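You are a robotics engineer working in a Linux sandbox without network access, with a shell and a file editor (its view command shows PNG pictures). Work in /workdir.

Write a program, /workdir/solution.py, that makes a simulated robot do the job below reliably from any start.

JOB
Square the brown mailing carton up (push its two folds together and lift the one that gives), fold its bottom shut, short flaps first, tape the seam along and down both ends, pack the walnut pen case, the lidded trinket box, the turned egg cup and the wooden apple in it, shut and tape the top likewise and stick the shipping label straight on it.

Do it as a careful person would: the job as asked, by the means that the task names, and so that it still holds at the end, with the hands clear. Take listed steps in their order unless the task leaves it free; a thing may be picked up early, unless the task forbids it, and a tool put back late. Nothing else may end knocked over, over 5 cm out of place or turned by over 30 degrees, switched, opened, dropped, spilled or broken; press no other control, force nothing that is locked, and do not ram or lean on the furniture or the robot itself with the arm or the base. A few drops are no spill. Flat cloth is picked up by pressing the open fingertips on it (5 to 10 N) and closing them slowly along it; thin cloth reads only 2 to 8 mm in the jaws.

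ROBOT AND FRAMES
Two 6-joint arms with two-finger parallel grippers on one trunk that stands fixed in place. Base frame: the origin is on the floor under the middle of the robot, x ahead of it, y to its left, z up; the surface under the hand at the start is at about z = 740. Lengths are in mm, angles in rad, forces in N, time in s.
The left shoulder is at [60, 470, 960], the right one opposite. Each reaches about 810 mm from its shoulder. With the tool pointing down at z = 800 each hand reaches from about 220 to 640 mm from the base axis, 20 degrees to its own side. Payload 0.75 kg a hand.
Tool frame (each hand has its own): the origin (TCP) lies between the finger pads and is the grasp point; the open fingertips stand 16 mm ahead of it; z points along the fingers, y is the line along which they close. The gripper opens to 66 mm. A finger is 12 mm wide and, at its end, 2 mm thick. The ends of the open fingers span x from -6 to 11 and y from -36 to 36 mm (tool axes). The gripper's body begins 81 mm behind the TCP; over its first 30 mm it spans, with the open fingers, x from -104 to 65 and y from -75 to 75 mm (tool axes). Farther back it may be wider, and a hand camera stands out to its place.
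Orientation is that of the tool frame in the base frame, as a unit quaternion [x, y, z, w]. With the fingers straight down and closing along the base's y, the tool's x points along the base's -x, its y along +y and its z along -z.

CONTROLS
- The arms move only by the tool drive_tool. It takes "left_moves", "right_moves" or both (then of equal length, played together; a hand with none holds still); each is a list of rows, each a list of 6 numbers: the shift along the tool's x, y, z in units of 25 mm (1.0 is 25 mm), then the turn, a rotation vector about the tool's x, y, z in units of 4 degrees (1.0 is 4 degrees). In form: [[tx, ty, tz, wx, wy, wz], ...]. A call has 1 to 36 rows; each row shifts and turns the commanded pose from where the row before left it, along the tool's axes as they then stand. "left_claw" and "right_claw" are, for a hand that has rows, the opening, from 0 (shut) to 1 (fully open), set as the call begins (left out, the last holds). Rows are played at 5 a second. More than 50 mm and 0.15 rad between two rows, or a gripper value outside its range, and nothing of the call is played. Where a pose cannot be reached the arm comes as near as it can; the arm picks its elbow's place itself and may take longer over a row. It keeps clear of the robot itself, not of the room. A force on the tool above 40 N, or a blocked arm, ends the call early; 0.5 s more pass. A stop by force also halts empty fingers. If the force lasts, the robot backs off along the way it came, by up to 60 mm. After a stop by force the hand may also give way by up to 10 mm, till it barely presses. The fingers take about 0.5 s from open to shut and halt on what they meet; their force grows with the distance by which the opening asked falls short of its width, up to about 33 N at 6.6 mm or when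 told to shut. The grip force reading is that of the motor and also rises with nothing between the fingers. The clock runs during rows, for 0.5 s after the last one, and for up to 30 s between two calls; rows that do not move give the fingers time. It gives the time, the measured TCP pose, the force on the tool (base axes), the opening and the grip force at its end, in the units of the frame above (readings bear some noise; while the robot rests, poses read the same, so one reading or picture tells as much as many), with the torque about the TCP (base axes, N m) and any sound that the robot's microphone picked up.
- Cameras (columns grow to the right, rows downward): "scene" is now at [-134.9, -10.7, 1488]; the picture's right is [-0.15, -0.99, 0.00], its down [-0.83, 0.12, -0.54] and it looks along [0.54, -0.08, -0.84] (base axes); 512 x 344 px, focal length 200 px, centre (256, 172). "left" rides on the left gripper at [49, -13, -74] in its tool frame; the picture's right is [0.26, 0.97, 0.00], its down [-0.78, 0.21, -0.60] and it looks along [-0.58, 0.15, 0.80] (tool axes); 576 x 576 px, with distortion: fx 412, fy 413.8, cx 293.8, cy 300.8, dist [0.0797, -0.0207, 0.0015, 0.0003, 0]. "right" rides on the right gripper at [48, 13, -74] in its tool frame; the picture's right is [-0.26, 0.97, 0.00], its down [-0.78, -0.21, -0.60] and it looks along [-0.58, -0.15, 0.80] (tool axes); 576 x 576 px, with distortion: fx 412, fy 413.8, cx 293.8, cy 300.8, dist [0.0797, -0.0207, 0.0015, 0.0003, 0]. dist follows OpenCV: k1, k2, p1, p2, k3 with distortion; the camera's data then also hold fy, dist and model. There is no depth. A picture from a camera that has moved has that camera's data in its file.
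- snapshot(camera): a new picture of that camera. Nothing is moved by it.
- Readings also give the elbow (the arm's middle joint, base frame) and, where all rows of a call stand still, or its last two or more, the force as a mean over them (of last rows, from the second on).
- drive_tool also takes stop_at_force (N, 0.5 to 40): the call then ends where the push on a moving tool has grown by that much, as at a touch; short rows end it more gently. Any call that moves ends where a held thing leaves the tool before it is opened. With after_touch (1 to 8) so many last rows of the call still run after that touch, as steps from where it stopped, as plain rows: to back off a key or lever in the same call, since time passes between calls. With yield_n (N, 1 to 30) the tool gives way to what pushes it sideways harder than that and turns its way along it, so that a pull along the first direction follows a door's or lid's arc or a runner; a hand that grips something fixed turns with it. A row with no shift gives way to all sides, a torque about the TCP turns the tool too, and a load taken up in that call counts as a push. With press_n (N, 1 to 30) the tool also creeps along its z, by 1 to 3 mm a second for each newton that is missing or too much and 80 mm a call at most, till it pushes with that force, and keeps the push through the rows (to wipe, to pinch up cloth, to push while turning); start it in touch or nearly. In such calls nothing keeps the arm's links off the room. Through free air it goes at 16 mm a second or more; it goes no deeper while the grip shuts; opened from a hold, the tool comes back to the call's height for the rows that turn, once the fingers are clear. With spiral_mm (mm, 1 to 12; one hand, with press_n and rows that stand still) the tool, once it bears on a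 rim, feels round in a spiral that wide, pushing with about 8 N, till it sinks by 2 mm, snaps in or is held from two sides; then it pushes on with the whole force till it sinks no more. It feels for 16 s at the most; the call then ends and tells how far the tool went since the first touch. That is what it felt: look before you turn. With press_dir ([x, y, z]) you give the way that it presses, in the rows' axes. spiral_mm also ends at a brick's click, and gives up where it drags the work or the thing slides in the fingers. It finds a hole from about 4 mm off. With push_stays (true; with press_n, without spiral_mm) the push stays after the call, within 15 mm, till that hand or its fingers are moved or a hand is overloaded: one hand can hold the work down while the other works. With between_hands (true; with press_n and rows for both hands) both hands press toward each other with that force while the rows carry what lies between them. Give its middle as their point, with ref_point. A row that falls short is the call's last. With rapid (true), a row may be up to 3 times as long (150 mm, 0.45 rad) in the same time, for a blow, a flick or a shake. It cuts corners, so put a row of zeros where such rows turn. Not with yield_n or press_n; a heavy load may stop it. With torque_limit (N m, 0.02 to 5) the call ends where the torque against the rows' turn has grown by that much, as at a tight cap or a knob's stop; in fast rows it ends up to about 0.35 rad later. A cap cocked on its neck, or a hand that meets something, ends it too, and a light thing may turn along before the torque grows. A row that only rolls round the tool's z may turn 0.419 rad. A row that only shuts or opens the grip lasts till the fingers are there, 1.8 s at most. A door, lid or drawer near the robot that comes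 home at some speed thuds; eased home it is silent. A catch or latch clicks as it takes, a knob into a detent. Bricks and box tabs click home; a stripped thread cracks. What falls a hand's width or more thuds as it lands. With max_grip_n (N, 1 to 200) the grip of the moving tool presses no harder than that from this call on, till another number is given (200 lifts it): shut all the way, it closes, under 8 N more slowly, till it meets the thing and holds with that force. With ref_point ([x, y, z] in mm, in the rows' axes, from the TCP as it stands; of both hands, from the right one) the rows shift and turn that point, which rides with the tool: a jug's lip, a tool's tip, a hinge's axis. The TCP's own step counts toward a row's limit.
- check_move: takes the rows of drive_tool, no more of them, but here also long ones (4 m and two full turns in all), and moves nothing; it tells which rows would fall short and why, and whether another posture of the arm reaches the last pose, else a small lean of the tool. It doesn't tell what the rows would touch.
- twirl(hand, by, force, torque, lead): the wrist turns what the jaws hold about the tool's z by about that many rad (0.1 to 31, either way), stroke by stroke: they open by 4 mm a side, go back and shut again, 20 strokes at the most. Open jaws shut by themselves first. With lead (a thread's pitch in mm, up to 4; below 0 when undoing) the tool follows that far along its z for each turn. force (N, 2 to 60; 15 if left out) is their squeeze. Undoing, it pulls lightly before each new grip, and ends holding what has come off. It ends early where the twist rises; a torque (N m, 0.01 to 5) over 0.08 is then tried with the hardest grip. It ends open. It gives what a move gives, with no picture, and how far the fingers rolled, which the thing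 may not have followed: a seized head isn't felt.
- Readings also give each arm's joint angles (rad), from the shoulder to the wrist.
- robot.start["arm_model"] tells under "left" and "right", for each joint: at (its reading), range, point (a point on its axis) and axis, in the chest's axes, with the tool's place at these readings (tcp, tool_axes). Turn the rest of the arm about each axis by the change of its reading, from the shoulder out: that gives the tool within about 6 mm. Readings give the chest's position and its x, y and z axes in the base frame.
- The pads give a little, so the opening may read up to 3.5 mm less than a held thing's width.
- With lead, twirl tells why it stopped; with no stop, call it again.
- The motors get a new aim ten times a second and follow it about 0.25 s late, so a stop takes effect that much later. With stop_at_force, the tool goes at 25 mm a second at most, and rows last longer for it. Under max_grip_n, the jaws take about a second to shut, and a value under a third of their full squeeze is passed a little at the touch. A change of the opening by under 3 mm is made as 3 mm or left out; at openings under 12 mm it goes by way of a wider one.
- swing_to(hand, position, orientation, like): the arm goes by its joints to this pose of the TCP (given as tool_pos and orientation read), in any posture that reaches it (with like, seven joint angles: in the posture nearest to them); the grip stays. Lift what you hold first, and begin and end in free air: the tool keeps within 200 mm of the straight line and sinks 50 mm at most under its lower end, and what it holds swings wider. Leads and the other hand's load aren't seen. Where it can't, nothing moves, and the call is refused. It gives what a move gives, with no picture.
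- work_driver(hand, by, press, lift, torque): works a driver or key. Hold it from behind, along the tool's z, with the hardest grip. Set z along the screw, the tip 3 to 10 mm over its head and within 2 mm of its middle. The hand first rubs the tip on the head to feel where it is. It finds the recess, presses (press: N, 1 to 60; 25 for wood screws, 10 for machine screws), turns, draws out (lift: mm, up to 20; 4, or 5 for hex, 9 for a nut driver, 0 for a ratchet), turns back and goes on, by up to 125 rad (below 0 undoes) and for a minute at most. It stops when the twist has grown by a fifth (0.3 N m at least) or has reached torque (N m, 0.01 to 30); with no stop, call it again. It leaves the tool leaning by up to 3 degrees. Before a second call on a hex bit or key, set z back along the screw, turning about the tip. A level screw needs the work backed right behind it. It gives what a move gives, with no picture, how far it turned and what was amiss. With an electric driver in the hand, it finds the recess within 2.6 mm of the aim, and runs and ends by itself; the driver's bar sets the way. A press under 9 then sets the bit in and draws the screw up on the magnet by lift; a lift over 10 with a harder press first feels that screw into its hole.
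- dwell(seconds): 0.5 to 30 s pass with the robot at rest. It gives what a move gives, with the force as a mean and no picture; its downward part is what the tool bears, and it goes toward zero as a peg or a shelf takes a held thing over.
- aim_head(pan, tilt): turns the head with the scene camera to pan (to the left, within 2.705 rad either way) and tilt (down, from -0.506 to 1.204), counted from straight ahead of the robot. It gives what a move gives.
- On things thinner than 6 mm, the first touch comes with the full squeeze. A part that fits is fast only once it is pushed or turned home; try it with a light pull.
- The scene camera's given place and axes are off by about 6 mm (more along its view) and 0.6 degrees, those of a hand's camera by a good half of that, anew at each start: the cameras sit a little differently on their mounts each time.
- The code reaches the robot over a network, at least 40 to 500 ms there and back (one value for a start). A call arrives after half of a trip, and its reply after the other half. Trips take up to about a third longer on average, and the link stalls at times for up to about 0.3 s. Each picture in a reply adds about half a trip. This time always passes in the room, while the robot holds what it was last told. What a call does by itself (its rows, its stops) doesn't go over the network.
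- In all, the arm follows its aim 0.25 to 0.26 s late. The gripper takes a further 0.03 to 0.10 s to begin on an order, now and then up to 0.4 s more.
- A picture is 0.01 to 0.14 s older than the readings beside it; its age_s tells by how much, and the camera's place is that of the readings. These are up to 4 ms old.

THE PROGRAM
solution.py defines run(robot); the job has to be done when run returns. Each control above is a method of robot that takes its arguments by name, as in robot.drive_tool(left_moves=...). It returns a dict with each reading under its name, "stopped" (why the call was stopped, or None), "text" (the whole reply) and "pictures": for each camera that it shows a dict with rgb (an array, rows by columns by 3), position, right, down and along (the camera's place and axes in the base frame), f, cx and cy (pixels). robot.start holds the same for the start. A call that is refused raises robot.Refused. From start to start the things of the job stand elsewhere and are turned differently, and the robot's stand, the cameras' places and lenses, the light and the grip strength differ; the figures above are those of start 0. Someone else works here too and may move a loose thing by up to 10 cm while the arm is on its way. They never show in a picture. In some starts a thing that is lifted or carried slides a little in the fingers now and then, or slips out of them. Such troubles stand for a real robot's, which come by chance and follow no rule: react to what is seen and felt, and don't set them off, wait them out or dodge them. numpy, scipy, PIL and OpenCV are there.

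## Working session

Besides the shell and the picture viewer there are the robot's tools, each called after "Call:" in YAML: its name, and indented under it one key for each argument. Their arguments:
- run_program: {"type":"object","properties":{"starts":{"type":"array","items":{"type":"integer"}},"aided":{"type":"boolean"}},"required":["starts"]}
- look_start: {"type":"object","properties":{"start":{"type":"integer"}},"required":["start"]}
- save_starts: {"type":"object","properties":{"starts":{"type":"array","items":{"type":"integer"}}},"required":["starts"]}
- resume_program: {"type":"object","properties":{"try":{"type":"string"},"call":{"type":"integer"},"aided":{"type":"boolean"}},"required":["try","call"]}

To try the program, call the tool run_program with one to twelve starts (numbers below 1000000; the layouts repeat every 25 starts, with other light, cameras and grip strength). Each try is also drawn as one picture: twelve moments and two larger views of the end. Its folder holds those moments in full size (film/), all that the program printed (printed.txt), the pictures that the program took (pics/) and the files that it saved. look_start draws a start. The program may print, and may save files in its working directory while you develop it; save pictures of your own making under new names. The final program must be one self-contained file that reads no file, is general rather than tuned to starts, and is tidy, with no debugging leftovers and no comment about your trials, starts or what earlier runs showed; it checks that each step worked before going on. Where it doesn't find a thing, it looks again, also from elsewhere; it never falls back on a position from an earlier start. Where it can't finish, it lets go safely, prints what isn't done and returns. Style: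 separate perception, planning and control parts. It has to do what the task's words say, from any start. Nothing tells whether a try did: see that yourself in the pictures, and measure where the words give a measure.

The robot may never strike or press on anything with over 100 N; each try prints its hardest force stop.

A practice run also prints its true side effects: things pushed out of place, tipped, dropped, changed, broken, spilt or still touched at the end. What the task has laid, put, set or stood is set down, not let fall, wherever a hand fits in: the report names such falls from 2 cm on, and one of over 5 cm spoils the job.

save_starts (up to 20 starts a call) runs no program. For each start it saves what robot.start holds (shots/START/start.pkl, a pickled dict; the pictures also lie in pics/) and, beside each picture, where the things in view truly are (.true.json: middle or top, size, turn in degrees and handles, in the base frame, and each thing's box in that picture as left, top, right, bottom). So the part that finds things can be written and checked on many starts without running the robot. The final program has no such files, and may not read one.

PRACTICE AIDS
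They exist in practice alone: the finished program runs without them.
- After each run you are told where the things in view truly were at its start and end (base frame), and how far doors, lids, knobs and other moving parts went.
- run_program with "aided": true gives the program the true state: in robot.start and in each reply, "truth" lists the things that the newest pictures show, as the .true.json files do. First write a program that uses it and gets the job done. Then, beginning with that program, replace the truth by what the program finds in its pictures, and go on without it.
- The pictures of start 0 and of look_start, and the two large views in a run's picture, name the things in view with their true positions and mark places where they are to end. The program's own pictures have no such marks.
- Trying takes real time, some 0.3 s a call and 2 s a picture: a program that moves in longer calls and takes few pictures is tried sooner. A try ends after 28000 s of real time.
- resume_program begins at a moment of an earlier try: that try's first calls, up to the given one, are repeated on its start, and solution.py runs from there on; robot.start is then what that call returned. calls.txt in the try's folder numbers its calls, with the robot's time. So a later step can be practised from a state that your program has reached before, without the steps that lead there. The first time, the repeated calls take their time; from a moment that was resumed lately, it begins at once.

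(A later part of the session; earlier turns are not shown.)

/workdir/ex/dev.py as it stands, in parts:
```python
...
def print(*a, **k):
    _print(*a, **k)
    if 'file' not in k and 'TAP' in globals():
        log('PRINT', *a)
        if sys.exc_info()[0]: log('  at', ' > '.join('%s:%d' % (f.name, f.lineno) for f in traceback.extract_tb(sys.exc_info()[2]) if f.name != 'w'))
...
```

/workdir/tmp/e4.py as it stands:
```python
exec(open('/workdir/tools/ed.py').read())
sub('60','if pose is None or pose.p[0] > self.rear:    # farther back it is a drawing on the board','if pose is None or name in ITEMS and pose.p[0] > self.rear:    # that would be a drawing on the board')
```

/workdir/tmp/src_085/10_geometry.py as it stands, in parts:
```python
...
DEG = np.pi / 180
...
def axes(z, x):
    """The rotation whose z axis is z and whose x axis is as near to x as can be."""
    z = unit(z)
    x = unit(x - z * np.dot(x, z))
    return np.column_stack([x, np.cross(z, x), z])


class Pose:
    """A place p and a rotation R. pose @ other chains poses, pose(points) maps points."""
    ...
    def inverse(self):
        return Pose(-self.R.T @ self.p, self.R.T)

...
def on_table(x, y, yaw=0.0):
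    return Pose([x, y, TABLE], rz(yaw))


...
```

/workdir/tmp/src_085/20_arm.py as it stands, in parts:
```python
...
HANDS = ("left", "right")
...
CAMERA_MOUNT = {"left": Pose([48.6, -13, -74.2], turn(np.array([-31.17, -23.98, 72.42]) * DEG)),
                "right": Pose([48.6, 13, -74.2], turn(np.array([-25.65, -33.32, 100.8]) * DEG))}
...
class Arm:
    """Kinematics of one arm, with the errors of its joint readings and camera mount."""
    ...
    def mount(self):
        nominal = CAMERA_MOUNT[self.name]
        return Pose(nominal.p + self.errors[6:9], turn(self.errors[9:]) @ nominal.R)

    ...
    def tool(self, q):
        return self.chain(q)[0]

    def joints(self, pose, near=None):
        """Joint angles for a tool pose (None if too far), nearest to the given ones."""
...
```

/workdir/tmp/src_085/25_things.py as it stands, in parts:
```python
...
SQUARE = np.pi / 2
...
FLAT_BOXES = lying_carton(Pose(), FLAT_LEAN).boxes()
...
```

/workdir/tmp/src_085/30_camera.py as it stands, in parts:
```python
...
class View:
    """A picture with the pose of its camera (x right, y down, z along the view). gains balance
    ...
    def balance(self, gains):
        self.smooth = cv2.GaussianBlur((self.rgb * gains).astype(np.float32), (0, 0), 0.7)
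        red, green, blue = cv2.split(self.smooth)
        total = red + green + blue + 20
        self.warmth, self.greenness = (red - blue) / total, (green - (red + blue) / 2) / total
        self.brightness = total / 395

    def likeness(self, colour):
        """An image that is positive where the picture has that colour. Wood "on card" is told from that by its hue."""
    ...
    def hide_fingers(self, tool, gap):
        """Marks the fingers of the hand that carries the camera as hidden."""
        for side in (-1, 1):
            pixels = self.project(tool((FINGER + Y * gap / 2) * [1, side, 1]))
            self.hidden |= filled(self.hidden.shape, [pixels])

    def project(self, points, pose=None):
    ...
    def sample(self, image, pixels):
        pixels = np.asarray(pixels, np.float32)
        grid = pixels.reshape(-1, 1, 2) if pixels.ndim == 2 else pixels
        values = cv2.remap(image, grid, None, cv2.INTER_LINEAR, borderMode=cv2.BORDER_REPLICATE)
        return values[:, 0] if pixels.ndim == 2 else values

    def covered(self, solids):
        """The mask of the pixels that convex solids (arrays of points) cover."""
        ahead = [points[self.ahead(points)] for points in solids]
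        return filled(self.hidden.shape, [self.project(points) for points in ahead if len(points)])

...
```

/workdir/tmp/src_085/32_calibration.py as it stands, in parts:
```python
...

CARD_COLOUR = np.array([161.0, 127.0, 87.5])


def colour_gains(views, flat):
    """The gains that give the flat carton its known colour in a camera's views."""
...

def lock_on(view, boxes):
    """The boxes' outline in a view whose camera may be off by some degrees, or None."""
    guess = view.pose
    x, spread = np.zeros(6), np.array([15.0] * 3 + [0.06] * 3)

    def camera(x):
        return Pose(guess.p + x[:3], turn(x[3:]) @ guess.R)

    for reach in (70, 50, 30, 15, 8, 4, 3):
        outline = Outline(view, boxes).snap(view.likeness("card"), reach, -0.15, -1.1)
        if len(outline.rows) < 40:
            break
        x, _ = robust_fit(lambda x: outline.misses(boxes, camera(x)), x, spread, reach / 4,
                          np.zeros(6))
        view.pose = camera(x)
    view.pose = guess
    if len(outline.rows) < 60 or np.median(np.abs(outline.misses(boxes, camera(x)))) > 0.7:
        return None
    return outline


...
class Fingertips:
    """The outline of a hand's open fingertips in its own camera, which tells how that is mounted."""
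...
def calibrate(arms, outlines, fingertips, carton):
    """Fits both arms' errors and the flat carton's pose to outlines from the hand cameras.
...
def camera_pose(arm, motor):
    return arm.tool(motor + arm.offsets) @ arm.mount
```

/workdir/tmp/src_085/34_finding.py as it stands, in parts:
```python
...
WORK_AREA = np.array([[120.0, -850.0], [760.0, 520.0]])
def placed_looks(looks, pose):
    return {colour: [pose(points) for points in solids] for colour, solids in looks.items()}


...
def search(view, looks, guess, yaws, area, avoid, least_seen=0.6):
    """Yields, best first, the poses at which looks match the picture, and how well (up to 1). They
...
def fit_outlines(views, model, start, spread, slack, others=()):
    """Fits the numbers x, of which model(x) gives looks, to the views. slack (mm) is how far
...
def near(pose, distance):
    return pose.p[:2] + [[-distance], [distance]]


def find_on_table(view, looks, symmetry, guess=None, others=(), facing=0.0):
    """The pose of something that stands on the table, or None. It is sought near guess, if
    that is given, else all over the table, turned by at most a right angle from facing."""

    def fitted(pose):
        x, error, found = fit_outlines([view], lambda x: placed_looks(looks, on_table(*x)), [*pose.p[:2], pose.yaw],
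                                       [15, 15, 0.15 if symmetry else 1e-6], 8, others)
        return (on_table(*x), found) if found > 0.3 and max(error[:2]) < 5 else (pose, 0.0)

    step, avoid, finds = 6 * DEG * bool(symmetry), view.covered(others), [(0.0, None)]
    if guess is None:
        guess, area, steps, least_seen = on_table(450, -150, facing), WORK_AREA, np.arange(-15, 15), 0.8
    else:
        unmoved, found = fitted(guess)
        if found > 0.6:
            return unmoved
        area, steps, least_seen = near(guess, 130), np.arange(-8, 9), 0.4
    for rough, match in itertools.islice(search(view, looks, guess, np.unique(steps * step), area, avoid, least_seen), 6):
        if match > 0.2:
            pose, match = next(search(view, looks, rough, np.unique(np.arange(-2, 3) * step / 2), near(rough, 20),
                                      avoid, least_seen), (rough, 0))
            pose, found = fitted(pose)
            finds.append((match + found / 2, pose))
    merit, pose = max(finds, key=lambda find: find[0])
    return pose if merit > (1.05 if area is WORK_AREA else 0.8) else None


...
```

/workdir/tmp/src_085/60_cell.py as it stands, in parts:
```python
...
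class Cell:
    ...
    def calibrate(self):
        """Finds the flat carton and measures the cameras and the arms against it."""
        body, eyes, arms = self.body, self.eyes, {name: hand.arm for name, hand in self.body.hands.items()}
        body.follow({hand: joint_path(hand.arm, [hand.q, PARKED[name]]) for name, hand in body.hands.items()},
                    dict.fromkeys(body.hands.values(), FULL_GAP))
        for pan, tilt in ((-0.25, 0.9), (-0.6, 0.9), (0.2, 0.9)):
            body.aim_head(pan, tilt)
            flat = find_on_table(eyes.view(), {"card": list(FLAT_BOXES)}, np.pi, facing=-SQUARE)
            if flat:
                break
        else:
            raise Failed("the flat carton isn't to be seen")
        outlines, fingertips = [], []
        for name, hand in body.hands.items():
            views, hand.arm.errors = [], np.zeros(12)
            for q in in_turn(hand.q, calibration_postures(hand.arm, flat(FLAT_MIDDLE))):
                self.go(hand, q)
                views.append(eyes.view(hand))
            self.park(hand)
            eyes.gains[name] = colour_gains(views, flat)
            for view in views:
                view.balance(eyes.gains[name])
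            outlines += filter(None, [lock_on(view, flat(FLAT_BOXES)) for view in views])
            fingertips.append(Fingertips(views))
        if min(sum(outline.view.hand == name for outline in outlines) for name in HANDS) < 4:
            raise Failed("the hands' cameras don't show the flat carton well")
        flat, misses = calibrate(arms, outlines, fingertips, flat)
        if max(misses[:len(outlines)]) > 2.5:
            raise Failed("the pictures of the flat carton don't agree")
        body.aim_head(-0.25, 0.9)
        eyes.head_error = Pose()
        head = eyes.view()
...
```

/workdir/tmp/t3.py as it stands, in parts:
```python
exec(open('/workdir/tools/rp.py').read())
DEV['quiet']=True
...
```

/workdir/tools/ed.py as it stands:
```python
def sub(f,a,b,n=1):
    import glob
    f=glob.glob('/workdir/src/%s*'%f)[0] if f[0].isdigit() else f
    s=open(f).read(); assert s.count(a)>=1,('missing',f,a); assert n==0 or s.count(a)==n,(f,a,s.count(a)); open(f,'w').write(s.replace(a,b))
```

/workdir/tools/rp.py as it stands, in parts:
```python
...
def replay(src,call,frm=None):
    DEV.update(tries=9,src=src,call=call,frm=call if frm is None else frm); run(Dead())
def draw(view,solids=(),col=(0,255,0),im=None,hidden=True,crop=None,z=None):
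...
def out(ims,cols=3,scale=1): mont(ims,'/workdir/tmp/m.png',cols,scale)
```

```bash
cd /workdir && python3 tools/mont.py tmp/m.png 2 1.0 runs/085_start139/pics/000_scene.png runs/085_start139/pics/004_scene.png runs/085_start139/pics/006_scene.png runs/085_start138/pics/000_scene.png; ls runs/085_start139/pics | head -40 | tr '\n' ' '; cat tools/rp.py tools/pure.py; sed -n 1,400p src/50_control.py | grep -n "class Eyes" 
```

```text
000_left.json 000_left.png 000_right.json 000_right.png 000_scene.json 000_scene.png 004_scene.json 004_scene.png 006_scene.json 006_scene.png 008_scene.json 008_scene.png 013_scene.json 013_scene.png 015_scene.json 015_scene.png 017_left.json 017_left.png 020_left.json 020_left.png 023_left.json 023_left.png 025_left.json 025_left.png 028_left.json 028_left.png 030_left.json 030_left.png 033_left.json 033_left.png 035_left.json 035_left.png 039_right.json 039_right.png 042_right.json 042_right.png 044_right.json 044_right.png 047_right.json 047_right.png """offline replay: exec this, then replay(run, call[, frm]) -> JOB, VIEWS{n: view}, STATE{n: (things, carton)}. old=True uses the run's own code"""
import glob,os,sys,copy
os.makedirs('/workdir/tmp/rp',exist_ok=True); os.chdir('/workdir/tmp/rp'); sys.path.append('/workdir/tools'); from mont import mont
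SRC=os.environ.get('OLD')
exec(compile(open(glob.glob('/workdir/runs/%03d_*/solution.py'%int(SRC.split('_')[0]))[0]).read().split('\nDEV.update')[0] if SRC else ''.join(open(f).read() for f in sorted(glob.glob('/workdir/src/*.py'))+['/workdir/ex/dev.py']),'/workdir/solution.py','exec'))
VIEWS,STATE={},{}
def _v(r,t,e,*a): VIEWS[TAP.n]=r; STATE[TAP.n]=(dict(JOB.cell.things),copy.deepcopy(JOB.cell.carton),dict(TAP.T)) if 'JOB' in globals() else None
wrap_(Eyes,'view',_v)
class Dead:
    class Refused(Exception): pass
    def __getattr__(s,k): raise Ended
def replay(src,call,frm=None):
    DEV.update(tries=9,src=src,call=call,frm=call if frm is None else frm); run(Dead())
def draw(view,solids=(),col=(0,255,0),im=None,hidden=True,crop=None,z=None):
    z=z or (1 if view.hand else 3)
    if im is None:
        im=(255*(view.rgb[...,::-1]/255.)**.7).astype(np.uint8).copy()
        if hidden: im[view.hidden>0,2]=np.minimum(im[view.hidden>0,2].astype(int)+40,255)
        im=cv2.resize(im,None,fx=z,fy=z,interpolation=cv2.INTER_CUBIC)
    for s in solids:
        if np.min((s-view.pose.p)@view.pose.R[:,2])>20: cv2.polylines(im,[cv2.convexHull((((view.project(thickened(s))+.5)*z-.5)*8).astype(np.int32))],True,col,1,cv2.LINE_AA,3)
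    return im
def around(im,view,p,r,z=None):
    z=z or (1 if view.hand else 3); u,v=(view.project(p)*z).astype(int); im=cv2.copyMakeBorder(im,r,r,r,r,0); return im[v:v+2*r,u:u+2*r]
def out(ims,cols=3,scale=1): mont(ims,'/workdir/tmp/m.png',cols,scale)
"""exec this for the pure source"""
import glob
exec(compile(''.join(open(f).read() for f in sorted(glob.glob('/workdir/src/*.py'))),'/workdir/solution.py','exec'))
_print=print
238:class Eyes:
```

View /workdir/tmp/m.png

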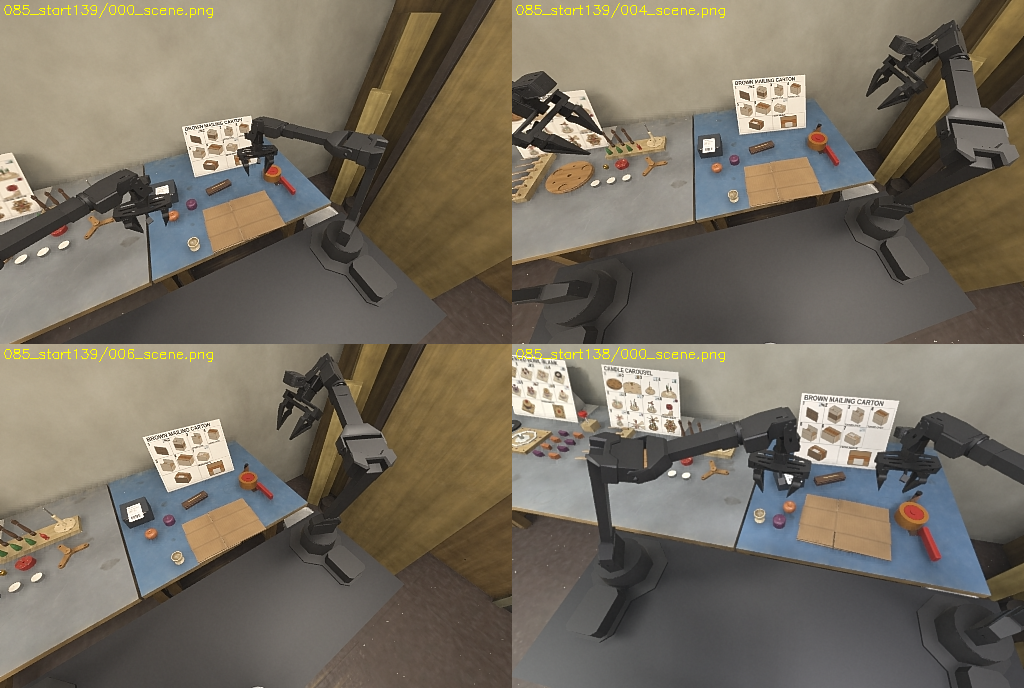

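```bash
cd /workdir && for f in runs/085_start139/pics/000_scene.json runs/085_start139/pics/004_scene.json runs/085_start139/pics/006_scene.json runs/085_start138/pics/000_scene.json runs/085_start138/pics/004_scene.json; do cat $f | tr -d '\n ' | cut -c1-420; echo; done; sed -n 1,262p src/50_control.py; head -12 runs/085_start139/log.txt | cut -c1-220
```

```text
{"position":[-127.4,-38.5,1510.2],"right":[-0.4363,-0.8998,0.0],"down":[-0.5961,0.289,-0.7491],"along":[0.6741,-0.3268,-0.6624],"f":191.4,"cx":256.0,"cy":172.0,"age_s":0.024}

{"position":[-130.4,-19.5,1495.4],"right":[-0.2467,-0.9691,0.0],"down":[-0.7597,0.1934,-0.6209],"along":[0.6017,-0.1532,-0.7839],"f":191.4,"cx":256.0,"cy":172.0,"age_s":0.041}

{"position":[-141.7,-44.6,1495.4],"right":[-0.5645,-0.8254,0.0],"down":[-0.647,0.4425,-0.6209],"along":[0.5125,-0.3505,-0.7839],"f":191.4,"cx":256.0,"cy":172.0,"age_s":0.039}

{"position":[-131.9,15.0,1492.2],"right":[0.1952,-0.9808,0.0],"down":[-0.7932,-0.1579,-0.5882],"along":[0.5768,0.1148,-0.8087],"f":228.2,"cx":256.0,"cy":172.0,"age_s":0.104}

{"position":[-130.4,-19.4,1495.4],"right":[-0.2453,-0.9694,0.0],"down":[-0.7603,0.1924,-0.6204],"along":[0.6014,-0.1522,-0.7843],"f":228.2,"cx":256.0,"cy":172.0,"age_s":0.106}

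# ======================================================================================
# Control
# ======================================================================================

MOST_GIVE = 6.6 * DEG    # with a joint much farther from its command, the robot takes the arm for blocked


class Hand:
    """What one arm has been told, and what it has read."""

    def __init__(self, name):
        self.name, self.arm = name, Arm(name)
        self.motor = self.read = self.force = self.gap = None
        self.sent = None             # the commanded pose, as the robot counts it
        self.goal = None             # the joint angles wanted, as motor readings
        self.sense = np.zeros(6)     # the way each joint moved last
        self.trim = np.zeros(6)      # correction learnt at the present goal
        self.bias = np.zeros(6)      # the part of such corrections that holds everywhere
        self.push = np.zeros(3)      # force that the tool is to exert
        self.point = np.zeros(3)     # where on the tool it does so
        self.load = 0.0              # how much of the tape gun's weight (N) it bears
        self.held = None             # the name of the thing that it holds, and its pose on the tool

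    @property
    def q(self):
        return self.goal + self.arm.offsets

    @property
    def aim(self):
        return self.arm.tool(self.q)

    @property
    def pose(self):
        return self.arm.tool(self.motor + self.arm.offsets)

    @property
    def carried(self):
        return THINGS[self.held[0]].blocks_at(self.held[1]) if self.held else []

    def balls(self, carried=()):
        return arm_balls(self.arm, self.motor + self.arm.offsets, hand_balls(self.gap, carried))

    def restart(self):
        """Takes the measured pose for the commanded one, as the robot does after a stop."""
        self.sent, self.goal = self.read, self.motor.copy()
        self.sense, self.trim, self.push = np.zeros(6), self.bias, np.zeros(3)

    @property
    def lag(self):
        return self.aim(self.point) - self.pose(self.point)

    def retreat(self, by, rise=0):
        """The pose that far back along the fingers and higher by rise, or as nearly so as the arm reaches."""
        poses = (self.aim.backed(back * by).shifted(up * by * Z)
                 for back, up in ((1, rise / by), (1, 0), (0.7, 0), (0.4, 0.4), (0, 0.7), (0.4, 0), (0, 0.3)))
        return next((pose for pose in poses if self.arm.spare(self.arm.joints(pose, self.q)) > 0), self.aim)

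    def lean_in(self, sideways, upright, press=None):
        """Adds the push that makes up for the tool's lag, up to the given forces. Along press,
        if that is given, the push is just that."""
        free = np.eye(3) if press is None else np.eye(3) - np.outer(unit(press), unit(press))
        values, ways = np.linalg.eigh(self.arm.stiffness(self.q, self.aim(self.point)))
        stiffness = ways * np.minimum(values, 0.8) @ ways.T
        push = free @ (self.push + 0.8 * stiffness @ free @ self.lag)
        push[:2] *= min(1, sideways / (np.linalg.norm(push[:2]) + 1e-9))
        push[2] = np.clip(push[2], -upright, upright)
        self.push = push if press is None else push + press

    def row(self, q, push=None):
        """The row that leads to true joint angles q, ahead of friction, push and load."""
        goal = q - self.arm.offsets
        step = goal - self.goal
        self.sense = np.clip(self.sense + step / (0.15 * DEG), -1, 1)
        self.trim = self.bias + (self.trim - self.bias) * np.exp(-np.abs(step) / (6 * DEG))
        self.goal, tool = goal, self.arm.tool(q)
        if push is not None:
            self.push = np.array(push, float)
        torques = self.arm.torques(q, self.push, tool(self.point))
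        if self.load:
            torques += self.arm.torques(q, self.load * Z, tool(self.held[1](GUN_CENTRE)))
        ahead, give = self.trim - self.arm.friction_lag(q, self.sense), torques / JOINT_STIFFNESS
        share = np.min((MOST_GIVE - ahead * np.sign(give)) / np.maximum(np.abs(give), 1e-6))
        command = goal + ahead + min(share, 1) * give
        target = self.arm.tool(np.clip(command, *(JOINT_RANGE + [0.01, -0.01]).T))
        distance, angle = self.sent.apart(target)
        target = self.sent.toward(target, min(1, 49 / max(distance, 1e-6), 0.147 / max(angle, 1e-6)))
        change, self.sent = self.sent.inverse() @ target, target
        return [*map(float, change.p / 25), *map(float, turn_vector(change.R) / (4 * DEG))]


class Body:
    """Moves the arms along true poses. Raises Failed where the robot stops them."""

    def __init__(self, robot):
        self.robot, self.sounds = robot, ""
        self.hands = {name: Hand(name) for name in HANDS}
        self.left, self.right = self.hands["left"], self.hands["right"]
        self.take(robot.start)
        for hand in self.hands.values():
            hand.restart()

    def take(self, reply):
        self.reply = reply
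        self.sounds += reply.get("heard") or ""
        for name, hand in self.hands.items():
            hand.read = Pose(reply[f"{name}_tool_pos"],
                             Rotation.from_quat(reply[f"{name}_orientation"]).as_matrix())
            rough = np.delete(np.array(reply[f"{name}_joint angles"], float), 2)
            fine = hand.arm.joints(hand.read, rough)
            agree = fine is not None and np.max(np.abs(fine - rough)) < 0.008
            hand.motor = fine if agree else rough
            hand.force = np.array(reply[f"{name}_force"], float)
            hand.gap = reply[f"{name}_finger_gap"]

    def follow(self, paths, claws=None, pushes=None, **options):
        """Plays joint paths ({hand: one set of angles a row}) together. pushes gives, for a
        hand, the force to exert at each row."""
        count = max(len(path) for path in paths.values())
        for first in range(0, count, 36):
            call = dict(options)
            for hand, path in paths.items():
                force = (pushes or {}).get(hand, [None])
                call[f"{hand.name}_moves"] = [
                    hand.row(path[min(k, len(path) - 1)], force[min(k, len(force) - 1)])
                    for k in range(first, min(first + 36, count))]
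                if claws and hand in claws:
                    call[f"{hand.name}_claw"] = float(np.clip(claws[hand] / FULL_GAP, 0, 1))
            self.take(self.robot.drive_tool(**call))
            if self.reply["stopped"] or "out of reach" in self.reply["text"]:
                for hand in paths:
                    hand.restart()
                raise Failed(f"a move was stopped ({self.reply['stopped'] or 'out of reach'})")

    def travel(self, hand, corners, speed=170.0, gap=None):
        """Goes through sets of joint angles. Rows can't lead through a straight wrist, so that
        stretch is made by the joints."""
        legs = [[corners[0]]]
        for a, b in zip(corners, corners[1:]):
            if a[4] * b[4] < 0:
                before, after = np.clip((a[4] + np.sign(a[4]) * np.array([-0.2, 0.2])) / (a[4] - b[4]), 0, 1)
                legs[-1].append(a + (b - a) * before)
                legs.append([a + (b - a) * after])
            legs[-1].append(b)
        for leg in legs:
            if leg is not legs[0]:
                self.swing(hand, leg[0])
            self.follow({hand: joint_path(hand.arm, leg, speed)}, None if gap is None else {hand: gap})

    def swing(self, hand, q):
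        goal = q - hand.arm.offsets
        target = hand.arm.tool(goal)
        self.take(self.robot.swing_to(
            hand=hand.name, position=target.p.tolist(), like=np.insert(goal, 2, 0.0).tolist(),
            orientation=Rotation.from_matrix(target.R).as_quat().tolist()))
        sense = np.sign(goal - hand.goal)
        hand.restart()
        if self.reply["stopped"] or np.max(np.abs(hand.motor - goal)) > 0.2:
            raise Failed(f"the {hand.name} arm did not swing through")
        hand.sent, hand.goal, hand.sense = target, goal, sense

    def move(self, goals, speed=120.0, pushes=None, rows=1, **options):
        """Moves hands straight to poses ({hand: pose, or a list of poses}), together."""
        ways = {hand: [hand.aim] + (way if isinstance(way, list) else [way])
                for hand, way in goals.items()}
        paths = straight_paths({hand: (hand.arm, hand.q, way) for hand, way in ways.items()}, speed, rows)
        ramps = {hand: np.linspace(hand.push, force, len(paths[hand]) + 1)[1:]
                 for hand, force in (pushes or {}).items()}
        self.follow(paths, pushes=ramps, **options)

    def press(self, pushes, rows=3):
        """Changes the forces that hands exert ({hand: force}) where they stand."""
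        self.move({hand: hand.aim for hand in pushes}, pushes=pushes, rows=rows)

    def bear_down(self, hand, force):
        """Presses down with a hand that nearly touches, till it reads that much more force."""
        free = hand.force[2]
        for _ in range(7):
            missing = force - (hand.force[2] - free)
            if missing < 0.25 * force:
                return
            self.press({hand: hand.push - missing * Z})
        raise Failed("the fingers find nothing to press on")

    def trace(self, goals, step=9.0, most=(12, 12), extra=1, gaps=None, press=None, astray=np.inf):
        """As move, but step by step, pushing as hard as it takes to stay on the way, within
        most (sideways and upright, N), and with the force press if that is given. extra more
        steps are spent at the end. gaps gives a hand's openings along the way. It gives up where
        a hand lags by more than astray."""
        ways = {hand: (hand.arm, hand.q, [hand.aim] + (way if isinstance(way, list) else [way]))
                for hand, way in goals.items()}
        paths = straight_paths(ways, step / (2 * ROW_TIME), spin=0.06)
        count = len(next(iter(paths.values())))
        for k in range(0, count + 2 * extra, 2):
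            for hand in goals:
                hand.lean_in(*most, press)
            claws = {hand: np.interp((k + 2) / count, np.linspace(0, 1, len(each)), each)
                     for hand, each in (gaps or {}).items()}
            self.follow({hand: path[k:k + 2] or path[-1:] for hand, path in paths.items()}, claws)
            if any(np.linalg.norm(hand.lag * [0.6, 0.6, 1]) > astray for hand in goals):
                raise Failed("a hand is held up")

    def settle(self, *hands, within=1.2):
        """Corrects the command until the free-moving hands read where they should be."""
        for attempt in range(4):
            if any(attempt > 1 and np.linalg.norm(hand.lag) > 9 or np.linalg.norm(hand.force) > 28 for hand in hands):
                raise Failed("a hand is held up")
            off = [hand for hand in hands if np.any(np.array(hand.pose.apart(hand.aim))
                                                    > [within, 0.6 * within * DEG])]
            if not off:
                break
            for hand in off:
                miss = hand.goal - hand.motor
                clear = np.abs(miss) > 0.08 * DEG
                gain = np.where(miss * hand.sense < 0, 0.4, 0.8) * clear    # less where a joint turns back
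                hand.sense = np.where(clear, np.sign(miss), hand.sense)
                hand.trim = np.clip(hand.trim + gain * miss, -3 * DEG, 3 * DEG)
            self.follow({hand: [hand.q] for hand in off})
        for hand in hands:
            hand.bias = np.clip(0.8 * hand.bias + 0.2 * hand.trim, -1.5 * DEG, 1.5 * DEG)

    def arrive(self, hand, pose, speed):
        """Moves a hand the last stretch to pose, on which its fingers are to meet nothing."""
        self.move({hand: pose}, speed)
        if hand.lag @ pose.R[:, 2] > 8:
            raise Failed("the fingers have met something")
        self.settle(hand)

    def claw(self, gap, *hands):
        self.follow({hand: [hand.q] * 4 for hand in hands}, dict.fromkeys(hands, gap))

    def wait(self, seconds):
        self.take(self.robot.dwell(seconds=seconds))

    def aim_head(self, pan, tilt):
        self.take(self.robot.aim_head(pan=pan, tilt=tilt))


class Eyes:
    """Takes pictures, corrected for what is known of each camera, with the robot masked out."""

    def __init__(self, body):
        self.body, self.gains, self.head_error = body, {}, Pose()

    def view(self, hand=None):
        """A view from a hand's camera, or from the head's."""
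        name = hand.name if hand else "scene"
        picture = self.body.robot.snapshot(camera=name)["pictures"][name]
        view = View(picture, hand and hand.name, hand and hand.motor.copy(), self.gains.get(name, 1.0))
        if hand:
            motor = hand.arm.joints(view.pose @ CAMERA_MOUNT[name].inverse(), hand.motor)
            if motor is not None and np.max(np.abs(motor - hand.motor)) < 0.03:
                view.motor = motor
            view.pose = camera_pose(hand.arm, view.motor)
            view.hide_fingers(view.pose @ hand.arm.mount.inverse(), hand.gap)
        else:
            view.pose = view.pose @ self.head_error
        for other in self.body.hands.values():
            if other is not hand:
                view.hide(other.balls())
        return view


0 STEP 0 look round t0
1 t5 calibrate:2182<look_round:3124 | l [ 329.5  329.4 1189.1] lag [ 2.7 -3.7 -1.4] F [3 0 3] push [0. 0. 0.] gap 66.0 | r [ 312.8 -471.7 1184. ] lag [ 0.3  1.1 -0.4] F [ 0  1 -2] push [0. 0. 0.] gap 66.0
3 snap scene 
5 snap scene 
7 snap scene 
7 PRINT Trouble with the step 'look round': the flat carton isn't to be seen.
7   at attempt:3201 > look_round:3124 > calibrate:2190
7 PRINT failed at call 7
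10 t13 calibrate:2182<look_round:3124 | l [ 332.   327.3 1183.9] lag [ 0.2 -1.6  3.8] F [-2  0 -2] push [0. 0. 0.] gap 66.0 | r [ 313.4 -471.8 1182.4] lag [-0.3  1.2  1.2] F [ 1  0 -1] push [0. 0. 0.] gap 66.0
12 snap scene 
14 snap scene 
15 t22 calibrate:2195<look_round:3124 | l [356.3  12.7 920.9] lag [ 2.4 -0.7 10.5] F [-3  2  2] push [0. 0. 0.] gap 66.0
```

```bash
cd /workdir && cat > tmp/f139.py <<'E'
exec(open('tools/pure.py').read())
import json,sys
from PIL import Image
def load(p):
    d=json.load(open(p+'.json')); d['rgb']=np.array(Image.open(p+'.png').convert('RGB')); return View(d)
ims=[]
for n in ('004','006','008','013','015'):
    v=load('runs/085_start139/pics/%s_scene'%n)
    looks={"card": list(FLAT_BOXES)}
    guess=on_table(450,-150,-SQUARE); avoid=v.covered(())
    step=6*DEG
    for rough,match in itertools.islice(search(v,looks,guess,np.arange(-15,15)*step,WORK_AREA,avoid,0.8),3):
        pose,m2=next(search(v,looks,rough,np.arange(-2,3)*step/2,near(rough,20),avoid,0.8))
        x,e,f=fit_outlines([v],lambda x: placed_looks(looks,on_table(*x)),[*pose.p[:2],pose.yaw],[15,15,.15],8,())
        print(n,rough.p[:2].round(),round(rough.yaw/DEG),round(float(match),2),round(float(m2),2),x[:2].round(),round(x[2]/DEG),e.round(1),round(f,2))
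    ims.append(np.clip(128+100*v.likeness('card'),0,255).astype(np.uint8))
    px=v.project(np.array([[100,-150,824.],[0,0,824],[300,100,740],[400,-200,745],[450,300,740]]))
    print(v.sample(v.smooth,px).round(), v.sample(v.warmth,px).round(3))
cv2.imwrite('tmp/m.png',np.hstack(ims[:2]))
E
python3 tmp/f139.py
```

```text
004 [ 375. -140.] -90 0.69 0.7 [ 385. -147.] -94 [1.4 0.7 0. ] 0.63
004 [755. 515.] -54 0.36 0.38 [772. 525.] -51 [3.4 3.1 0. ] 0.14
004 [ 425. -790.] 180 0.32 0.32 [ 405. -791.] 179 [8.2 5.7 0. ] 0.16
[[ 82.  78.  75.]
 [ 91.  86.  82.]
 [123. 144. 162.]
 [181. 141.  97.]
 [156. 151. 143.]] [ 0.028  0.03  -0.088  0.19   0.028]
006 [ 375. -140.] -90 0.69 0.71 [ 382. -146.] -94 [1.2 0.9 0. ] 0.61
006 [ 315. -730.] -78 0.36 0.36 [ 310. -733.] -71 [4.3 2.7 0. ] 0.24
006 [755. 515.] -54 0.34 0.37 [778. 526.] -57 [3.2 1.9 0. ] 0.14
[[ 81.  77.  73.]
 [ 88.  83.  79.]
 [123. 145. 163.]
 [182. 142.  98.]
 [157. 152. 144.]] [ 0.033  0.033 -0.088  0.189  0.028]
008 [ 380. -145.] -90 0.69 0.7 [ 391. -148.] -93 [1.4 0.6 0. ] 0.62
008 [ 280. -765.] -24 0.36 0.37 [ 280. -769.] -18 [2.9 2.8 0. ] 0.08
008 [755. 515.] -54 0.36 0.37 [775. 521.] -51 [3.8 3.8 0. ] 0.15
[[ 77.  73.  69.]
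 [ 90.  86.  82.]
 [124. 146. 165.]
 [183. 143.  98.]
 [156. 152. 144.]] [ 0.03   0.029 -0.088  0.191  0.026]
013 [ 375. -140.] -90 0.69 0.7 [ 384. -147.] -94 [1.4 0.8 0. ] 0.65
013 [755. 515.] -54 0.36 0.38 [773. 525.] -51 [3.3 3.1 0. ] 0.13
013 [ 415. -790.] 180 0.32 0.32 [ 415. -792.] 179 [7.  6.1 0. ] 0.14
[[ 82.  78.  74.]
 [ 90.  86.  81.]
 [123. 144. 162.]
 [180. 141.  97.]
 [157. 152. 145.]] [ 0.03   0.031 -0.088  0.191  0.025]
015 [ 380. -145.] -96 0.69 0.71 [ 382. -146.] -94 [1.2 0.8 0. ] 0.7
015 [755. 515.] -60 0.34 0.38 [780. 528.] -58 [3.1 2.  0. ] 0.13
015 [ 315. -725.] -78 0.34 0.34 [ 309. -733.] -71 [3.6 2.7 0. ] 0.27
[[ 81.  77.  73.]
 [ 88.  84.  80.]
 [124. 145. 163.]
 [182. 143.  98.]
 [158. 153. 145.]] [ 0.03   0.028 -0.088  0.19   0.027]
```

View /workdir/tmp/m.png

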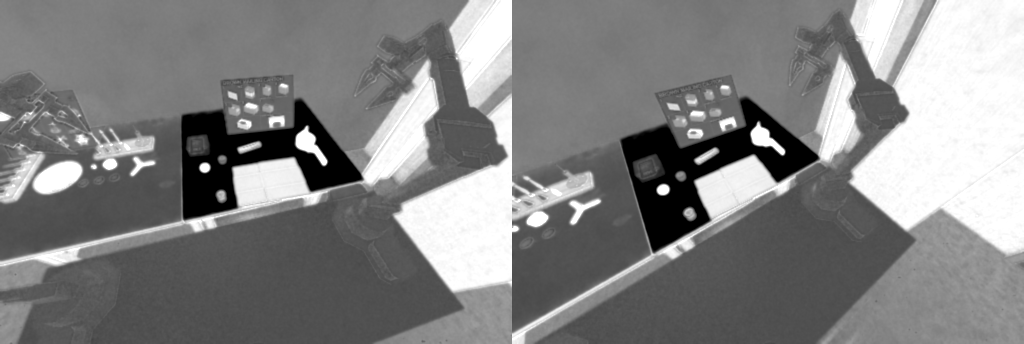

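```bash
cd /workdir && cat > tmp/f139b.py <<'E'
exec(open('/workdir/tools/rp.py').read())
LOG=[]
def _l(r,t,e,view,boxes): LOG.append((view,boxes,r))
_lock=lock_on
def lock_on(view,boxes):
    r=_lock(view,boxes); LOG.append((view,boxes,r)); return r
try: replay('85_139',49,0)
except BaseException as e: print(repr(e))
ims=[]
for v,b,r in LOG:
    print(v.hand, None if r is None else len(r.rows))
    im=draw(v,list(b))
    if r is not None:
        for p in r.pixels: cv2.circle(im,tuple(np.round(p).astype(int).tolist()),2,(0,0,255),-1)
    ims.append(im)
out(ims,6,0.4)
E
python3 tmp/f139b.py 2>&1 | tail -22; grep -n "def calibration_postures" -A22 src/4*.py
```

```text
Trouble with the step 'look round': the flat carton isn't to be seen.
failed at call 7
Trouble with the step 'look round': the hands' cameras don't show the flat carton well.
failed at call 49
ended at call 49
left None
left None
left None
left None
left 89
left None
left 89
left 62
right 137
right 122
right None
right 114
right 82
right 63
right 70
right None
src/40_paths.py:56:def calibration_postures(arm, middle, count=8):
src/40_paths.py-57-    """Postures that show the flat carton from many sides and tell most about the arm's errors."""
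src/40_paths.py-58-    rng, probe = np.random.default_rng(0), Arm(arm.name)
src/40_paths.py-59-    marks = middle + np.array([[x, y, 0] for x in (-110, 110) for y in (-150, 150)])
src/40_paths.py-60-    options = []
src/40_paths.py-61-    for _ in range(6000):
src/40_paths.py-62-        eye = middle + rng.uniform([-250, -400, 230], [150, 400, 450])
src/40_paths.py-63-        up = rz(rng.uniform(0, 2 * np.pi))[:, 0]
src/40_paths.py-64-        pose = looking(arm, eye, middle, up, -8 * DEG)
src/40_paths.py-65-        q = arm.joints(pose)
src/40_paths.py-66-        if (arm.spare(q) > 0.12 and q[2] < 2.45 and q[4] > 0.35 and abs(q[3]) < 1.5 and abs(q[5]) < 2.4
src/40_paths.py-67-                and 930 < pose.p[2] and 250 < pose.p[0] < 600 and pose.R[2, 2] < -0.2
src/40_paths.py-68-                and 340 < np.linalg.norm(eye - middle) < 540):
src/40_paths.py-69-            def seen(errors):
src/40_paths.py-70-                probe.errors = errors
src/40_paths.py-71-                local = camera_pose(probe, q).inverse()(marks)
src/40_paths.py-72-                return (local[:, :2] / local[:, 2:]).ravel() * 412
src/40_paths.py-73-
src/40_paths.py-74-            J = np.column_stack([seen(0.01 * e) - seen(0 * e) for e in np.diag(ERROR_SPREAD)]) * 100
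src/40_paths.py-75-            options.append((q, J.T @ J))
src/40_paths.py-76-            if len(options) == 80:
src/40_paths.py-77-                break
src/40_paths.py-78-    chosen, information = [], np.eye(12)
```

View /workdir/tmp/m.png

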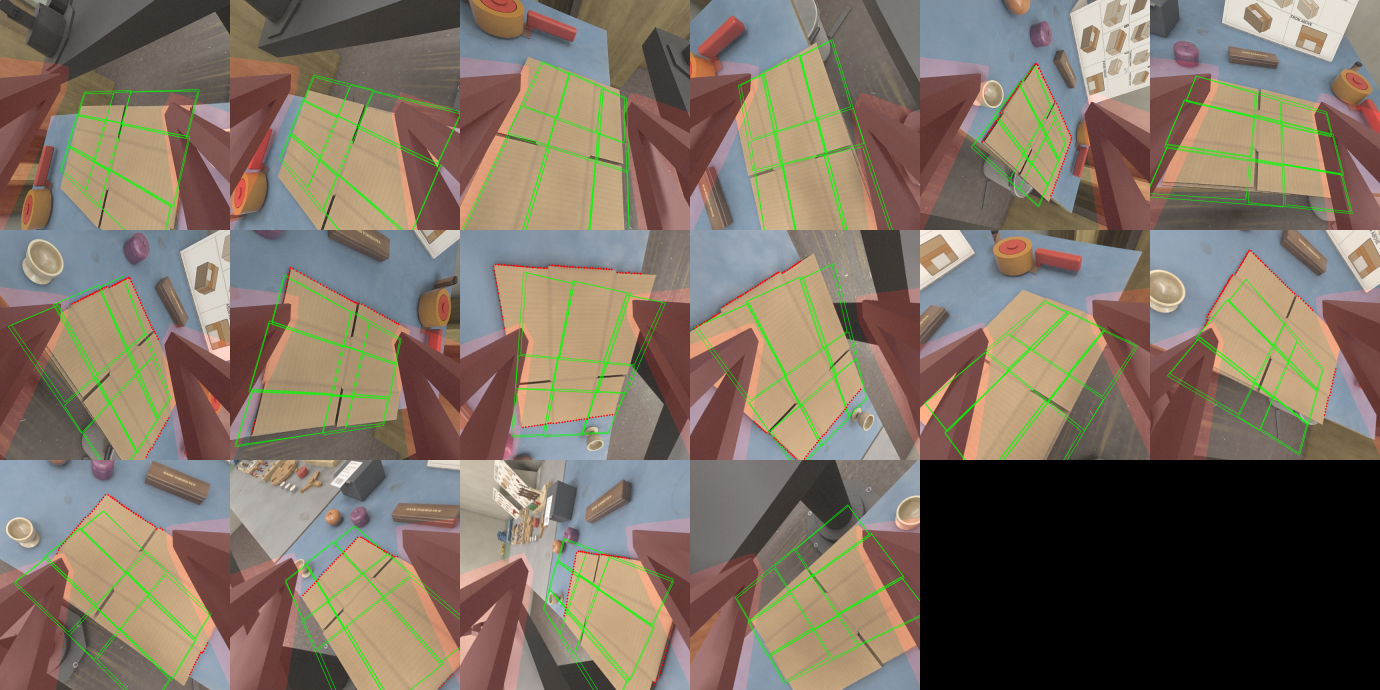

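```bash
cd /workdir && cat tools/ed.py && python3 - <<'E'
exec(open('tools/ed.py').read())
sub('32','''def lock_on(view, boxes):
    """The boxes' outline in a view whose camera may be off by some degrees, or None."""
''','''def lock_on(view, boxes, outside):
    """The boxes' outline in a view whose camera may be off by some degrees, or None. It is taken
    where the likeness to card falls below outside."""
''')
sub('32','reach, -0.15, -1.1)','reach, -0.15, outside)')
sub('32','''CARD_COLOUR = np.array([161.0, 127.0, 87.5])
''','''CARD_COLOUR = np.array([161.0, 127.0, 87.5])
ON_TABLE, ON_FLOOR = -1.1, -0.25    # how little like card the table and the floor look
''')
sub('60','''            outlines += filter(None, [lock_on(view, flat(FLAT_BOXES)) for view in views])
''','''            outlines += filter(None, [lock_on(view, flat(FLAT_BOXES), ON_TABLE) or lock_on(view, flat(FLAT_BOXES), ON_FLOOR)
                                      for view in views])
''')
sub('60','''np.pi, facing=-SQUARE)''','''np.pi, facing=-SQUARE, sure=0.8)''')
sub('34','''def find_on_table(view, looks, symmetry, guess=None, others=(), facing=0.0):
    """The pose of something that stands on the table, or None. It is sought near guess, if
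    that is given, else all over the table, turned by at most a right angle from facing."""
''','''def find_on_table(view, looks, symmetry, guess=None, others=(), facing=0.0, sure=1.05):
    """The pose of something that stands on the table, or None. It is sought near guess, if that is given, else
    all over the table, turned by at most a right angle from facing, where it has to match better than sure."""
''')
sub('34','(1.05 if area is WORK_AREA else 0.8)','(sure if area is WORK_AREA else 0.8)')
E
cat > tmp/cal2.py <<'E'
# offline: calibration from the recorded hand views of a run
import sys,pickle,json
exec(open('/workdir/tools/pure.py').read())
import glob
from PIL import Image
def load(p,hand=None):
    d=json.load(open(p+'.json')); d['rgb']=np.array(Image.open(p+'.png').convert('RGB')); return d
for run in sys.argv[1:]:
    a,b=run.split('_'); D='/workdir/runs/%03d_start%s/'%(int(a),b)
    fs=sorted(f[:-4] for f in glob.glob(D+'pics/0[0-6]?_*.png') if '/000_' not in f)
    firsthand=next(i for i,f in enumerate(fs) if not f.endswith('scene'))
    v=View(load(fs[firsthand-1]))
    flat=find_on_table(v,{"card":list(FLAT_BOXES)},np.pi,facing=-SQUARE,sure=0.8)
    res=[]
    arms={n:Arm(n) for n in HANDS}; outl=[]; tips=[]
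    for name in HANDS:
        views=[]
        for f in [f for f in fs if f.endswith(name)][:8]:
            w=View(load(f),name,None)
            m=arms[name].joints(w.pose@CAMERA_MOUNT[name].inverse())
            w.motor=m; w.pose=camera_pose(arms[name],m); w.hide_fingers(w.pose@arms[name].mount.inverse(),66.); views.append(w)
        g=colour_gains(views,flat)
        for w in views: w.balance(g)
        A=[lock_on(w,flat(FLAT_BOXES),ON_TABLE) for w in views]; B=[x or lock_on(w,flat(FLAT_BOXES),ON_FLOOR) for x,w in zip(A,views)]
        res.append((sum(x is not None for x in A),sum(x is not None for x in B)))
        outl.append((list(filter(None,A)),list(filter(None,B)))); tips.append(Fingertips(views))
    o=[]
    for k in (0,1):
        arms={n:Arm(n) for n in HANDS}
        f,m=calibrate(arms,outl[0][k]+outl[1][k],tips,flat); n=len(outl[0][k]+outl[1][k])
        q=np.array([0.5,0.5,1.1,0,1.5,0.5]); 
        o.append((f,max(m[:n]),[arms[n_].tool(arms[n_].joints(Pose([370,-75,800],axes(-Z,-X)))+arms[n_].offsets).p for n_ in HANDS]))
    print(run,res,'miss %.1f %.1f'%(o[0][1],o[1][1]),o[1][0].p[:2].round(1),'d flat',(o[1][0].p-o[0][0].p)[:2].round(1),'d tool',[(x-y).round(1) for x,y in zip(o[1][2],o[0][2])],flush=True)
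E
(python3 tmp/cal2.py 85_139 83_114 82_89 77_39 85_147 85_142 > tmp/c1.txt 2>&1 & python3 tmp/cal2.py 85_132 85_127 85_125 85_131 85_135 85_148 > tmp/c2.txt 2>&1; wait); cat tmp/c1.txt tmp/c2.txt
```

```text
def sub(f,a,b,n=1):
    import glob
    f=glob.glob('/workdir/src/%s*'%f)[0] if f[0].isdigit() else f
    s=open(f).read(); assert s.count(a)>=1,('missing',f,a); assert n==0 or s.count(a)==n,(f,a,s.count(a)); open(f,'w').write(s.replace(a,b))
Traceback (most recent call last):
  File "/workdir/tmp/cal2.py", line 32, in <module>
    o.append((f,max(m[:n]),[arms[n_].tool(arms[n_].joints(Pose([370,-75,800],axes(-Z,-X)))+arms[n_].offsets).p for n_ in HANDS]))
                                          ~~~~~~~~~~~~~~~~~~~~~~~~~~~~~~~~~~~~~~~~~~~~~~~~^~~~~~~~~~~~~~~~~
TypeError: unsupported operand type(s) for +: 'NoneType' and 'float'
Traceback (most recent call last):
  File "/workdir/tmp/cal2.py", line 32, in <module>
    o.append((f,max(m[:n]),[arms[n_].tool(arms[n_].joints(Pose([370,-75,800],axes(-Z,-X)))+arms[n_].offsets).p for n_ in HANDS]))
                                          ~~~~~~~~~~~~~~~~~~~~~~~~~~~~~~~~~~~~~~~~~~~~~~~~^~~~~~~~~~~~~~~~~
TypeError: unsupported operand type(s) for +: 'NoneType' and 'float'
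```

```bash
cd /workdir && sed -i 's/Pose(\[370,-75,800\],axes(-Z,-X))/Pose([370,0,850],axes(-Z,-X))/' tmp/cal2.py && (python3 tmp/cal2.py 85_139 83_114 82_89 77_39 85_147 85_142 > tmp/c1.txt 2>&1 & python3 tmp/cal2.py 85_132 85_127 85_125 85_131 85_135 85_148 > tmp/c2.txt 2>&1; wait); cat tmp/c1.txt tmp/c2.txt
```

```text
85_139 [(3, 3), (6, 6)] miss 0.7 0.7 [ 406.9 -143.9] d flat [0. 0.] d tool [array([0., 0., 0.]), array([0., 0., 0.])]
83_114 [(6, 7), (6, 7)] miss 0.5 1.0 [ 406.1 -144.3] d flat [ 0.1 -0.2] d tool [array([-0., -0.,  0.]), array([ 0.2, -0.1,  0.1])]
82_89 [(6, 6), (7, 7)] miss 0.5 0.5 [ 407.  -144.2] d flat [0. 0.] d tool [array([0., 0., 0.]), array([0., 0., 0.])]
77_39 [(6, 6), (6, 7)] miss 0.4 0.8 [ 405.5 -144.5] d flat [-0.1 -0.1] d tool [array([-0.1, -0.1,  0. ]), array([ 0.1, -0. , -0.2])]
85_147 [(8, 8), (8, 8)] miss 0.7 0.7 [ 319.4 -115.7] d flat [0. 0.] d tool [array([0., 0., 0.]), array([0., 0., 0.])]
85_142 [(8, 8), (8, 8)] miss 0.7 0.7 [ 427.3 -130. ] d flat [0. 0.] d tool [array([0., 0., 0.]), array([0., 0., 0.])]
85_132 [(8, 8), (8, 8)] miss 0.8 0.8 [ 386.2 -263.7] d flat [0. 0.] d tool [array([0., 0., 0.]), array([0., 0., 0.])]
85_127 [(8, 8), (8, 8)] miss 0.7 0.7 [429.8 -60.6] d flat [0. 0.] d tool [array([0., 0., 0.]), array([0., 0., 0.])]
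85_125 [(7, 7), (8, 8)] miss 0.5 0.5 [ 451.  -186.4] d flat [0. 0.] d tool [array([0., 0., 0.]), array([0., 0., 0.])]
85_131 [(8, 8), (7, 7)] miss 0.5 0.5 [ 408.3 -152.2] d flat [0. 0.] d tool [array([0., 0., 0.]), array([0., 0., 0.])]
85_135 [(7, 8), (7, 7)] miss 0.5 0.6 [ 372.9 -152.3] d flat [-0.5  0.4] d tool [array([-0.2, -0. , -0.1]), array([-0.7,  0.5,  0. ])]
85_148 [(6, 7), (8, 8)] miss 1.5 1.4 [ 399.4 -144.4] d flat [ 0.1 -0.1] d tool [array([ 0. , -0.1, -0. ]), array([ 0.1, -0.1, -0. ])]
```

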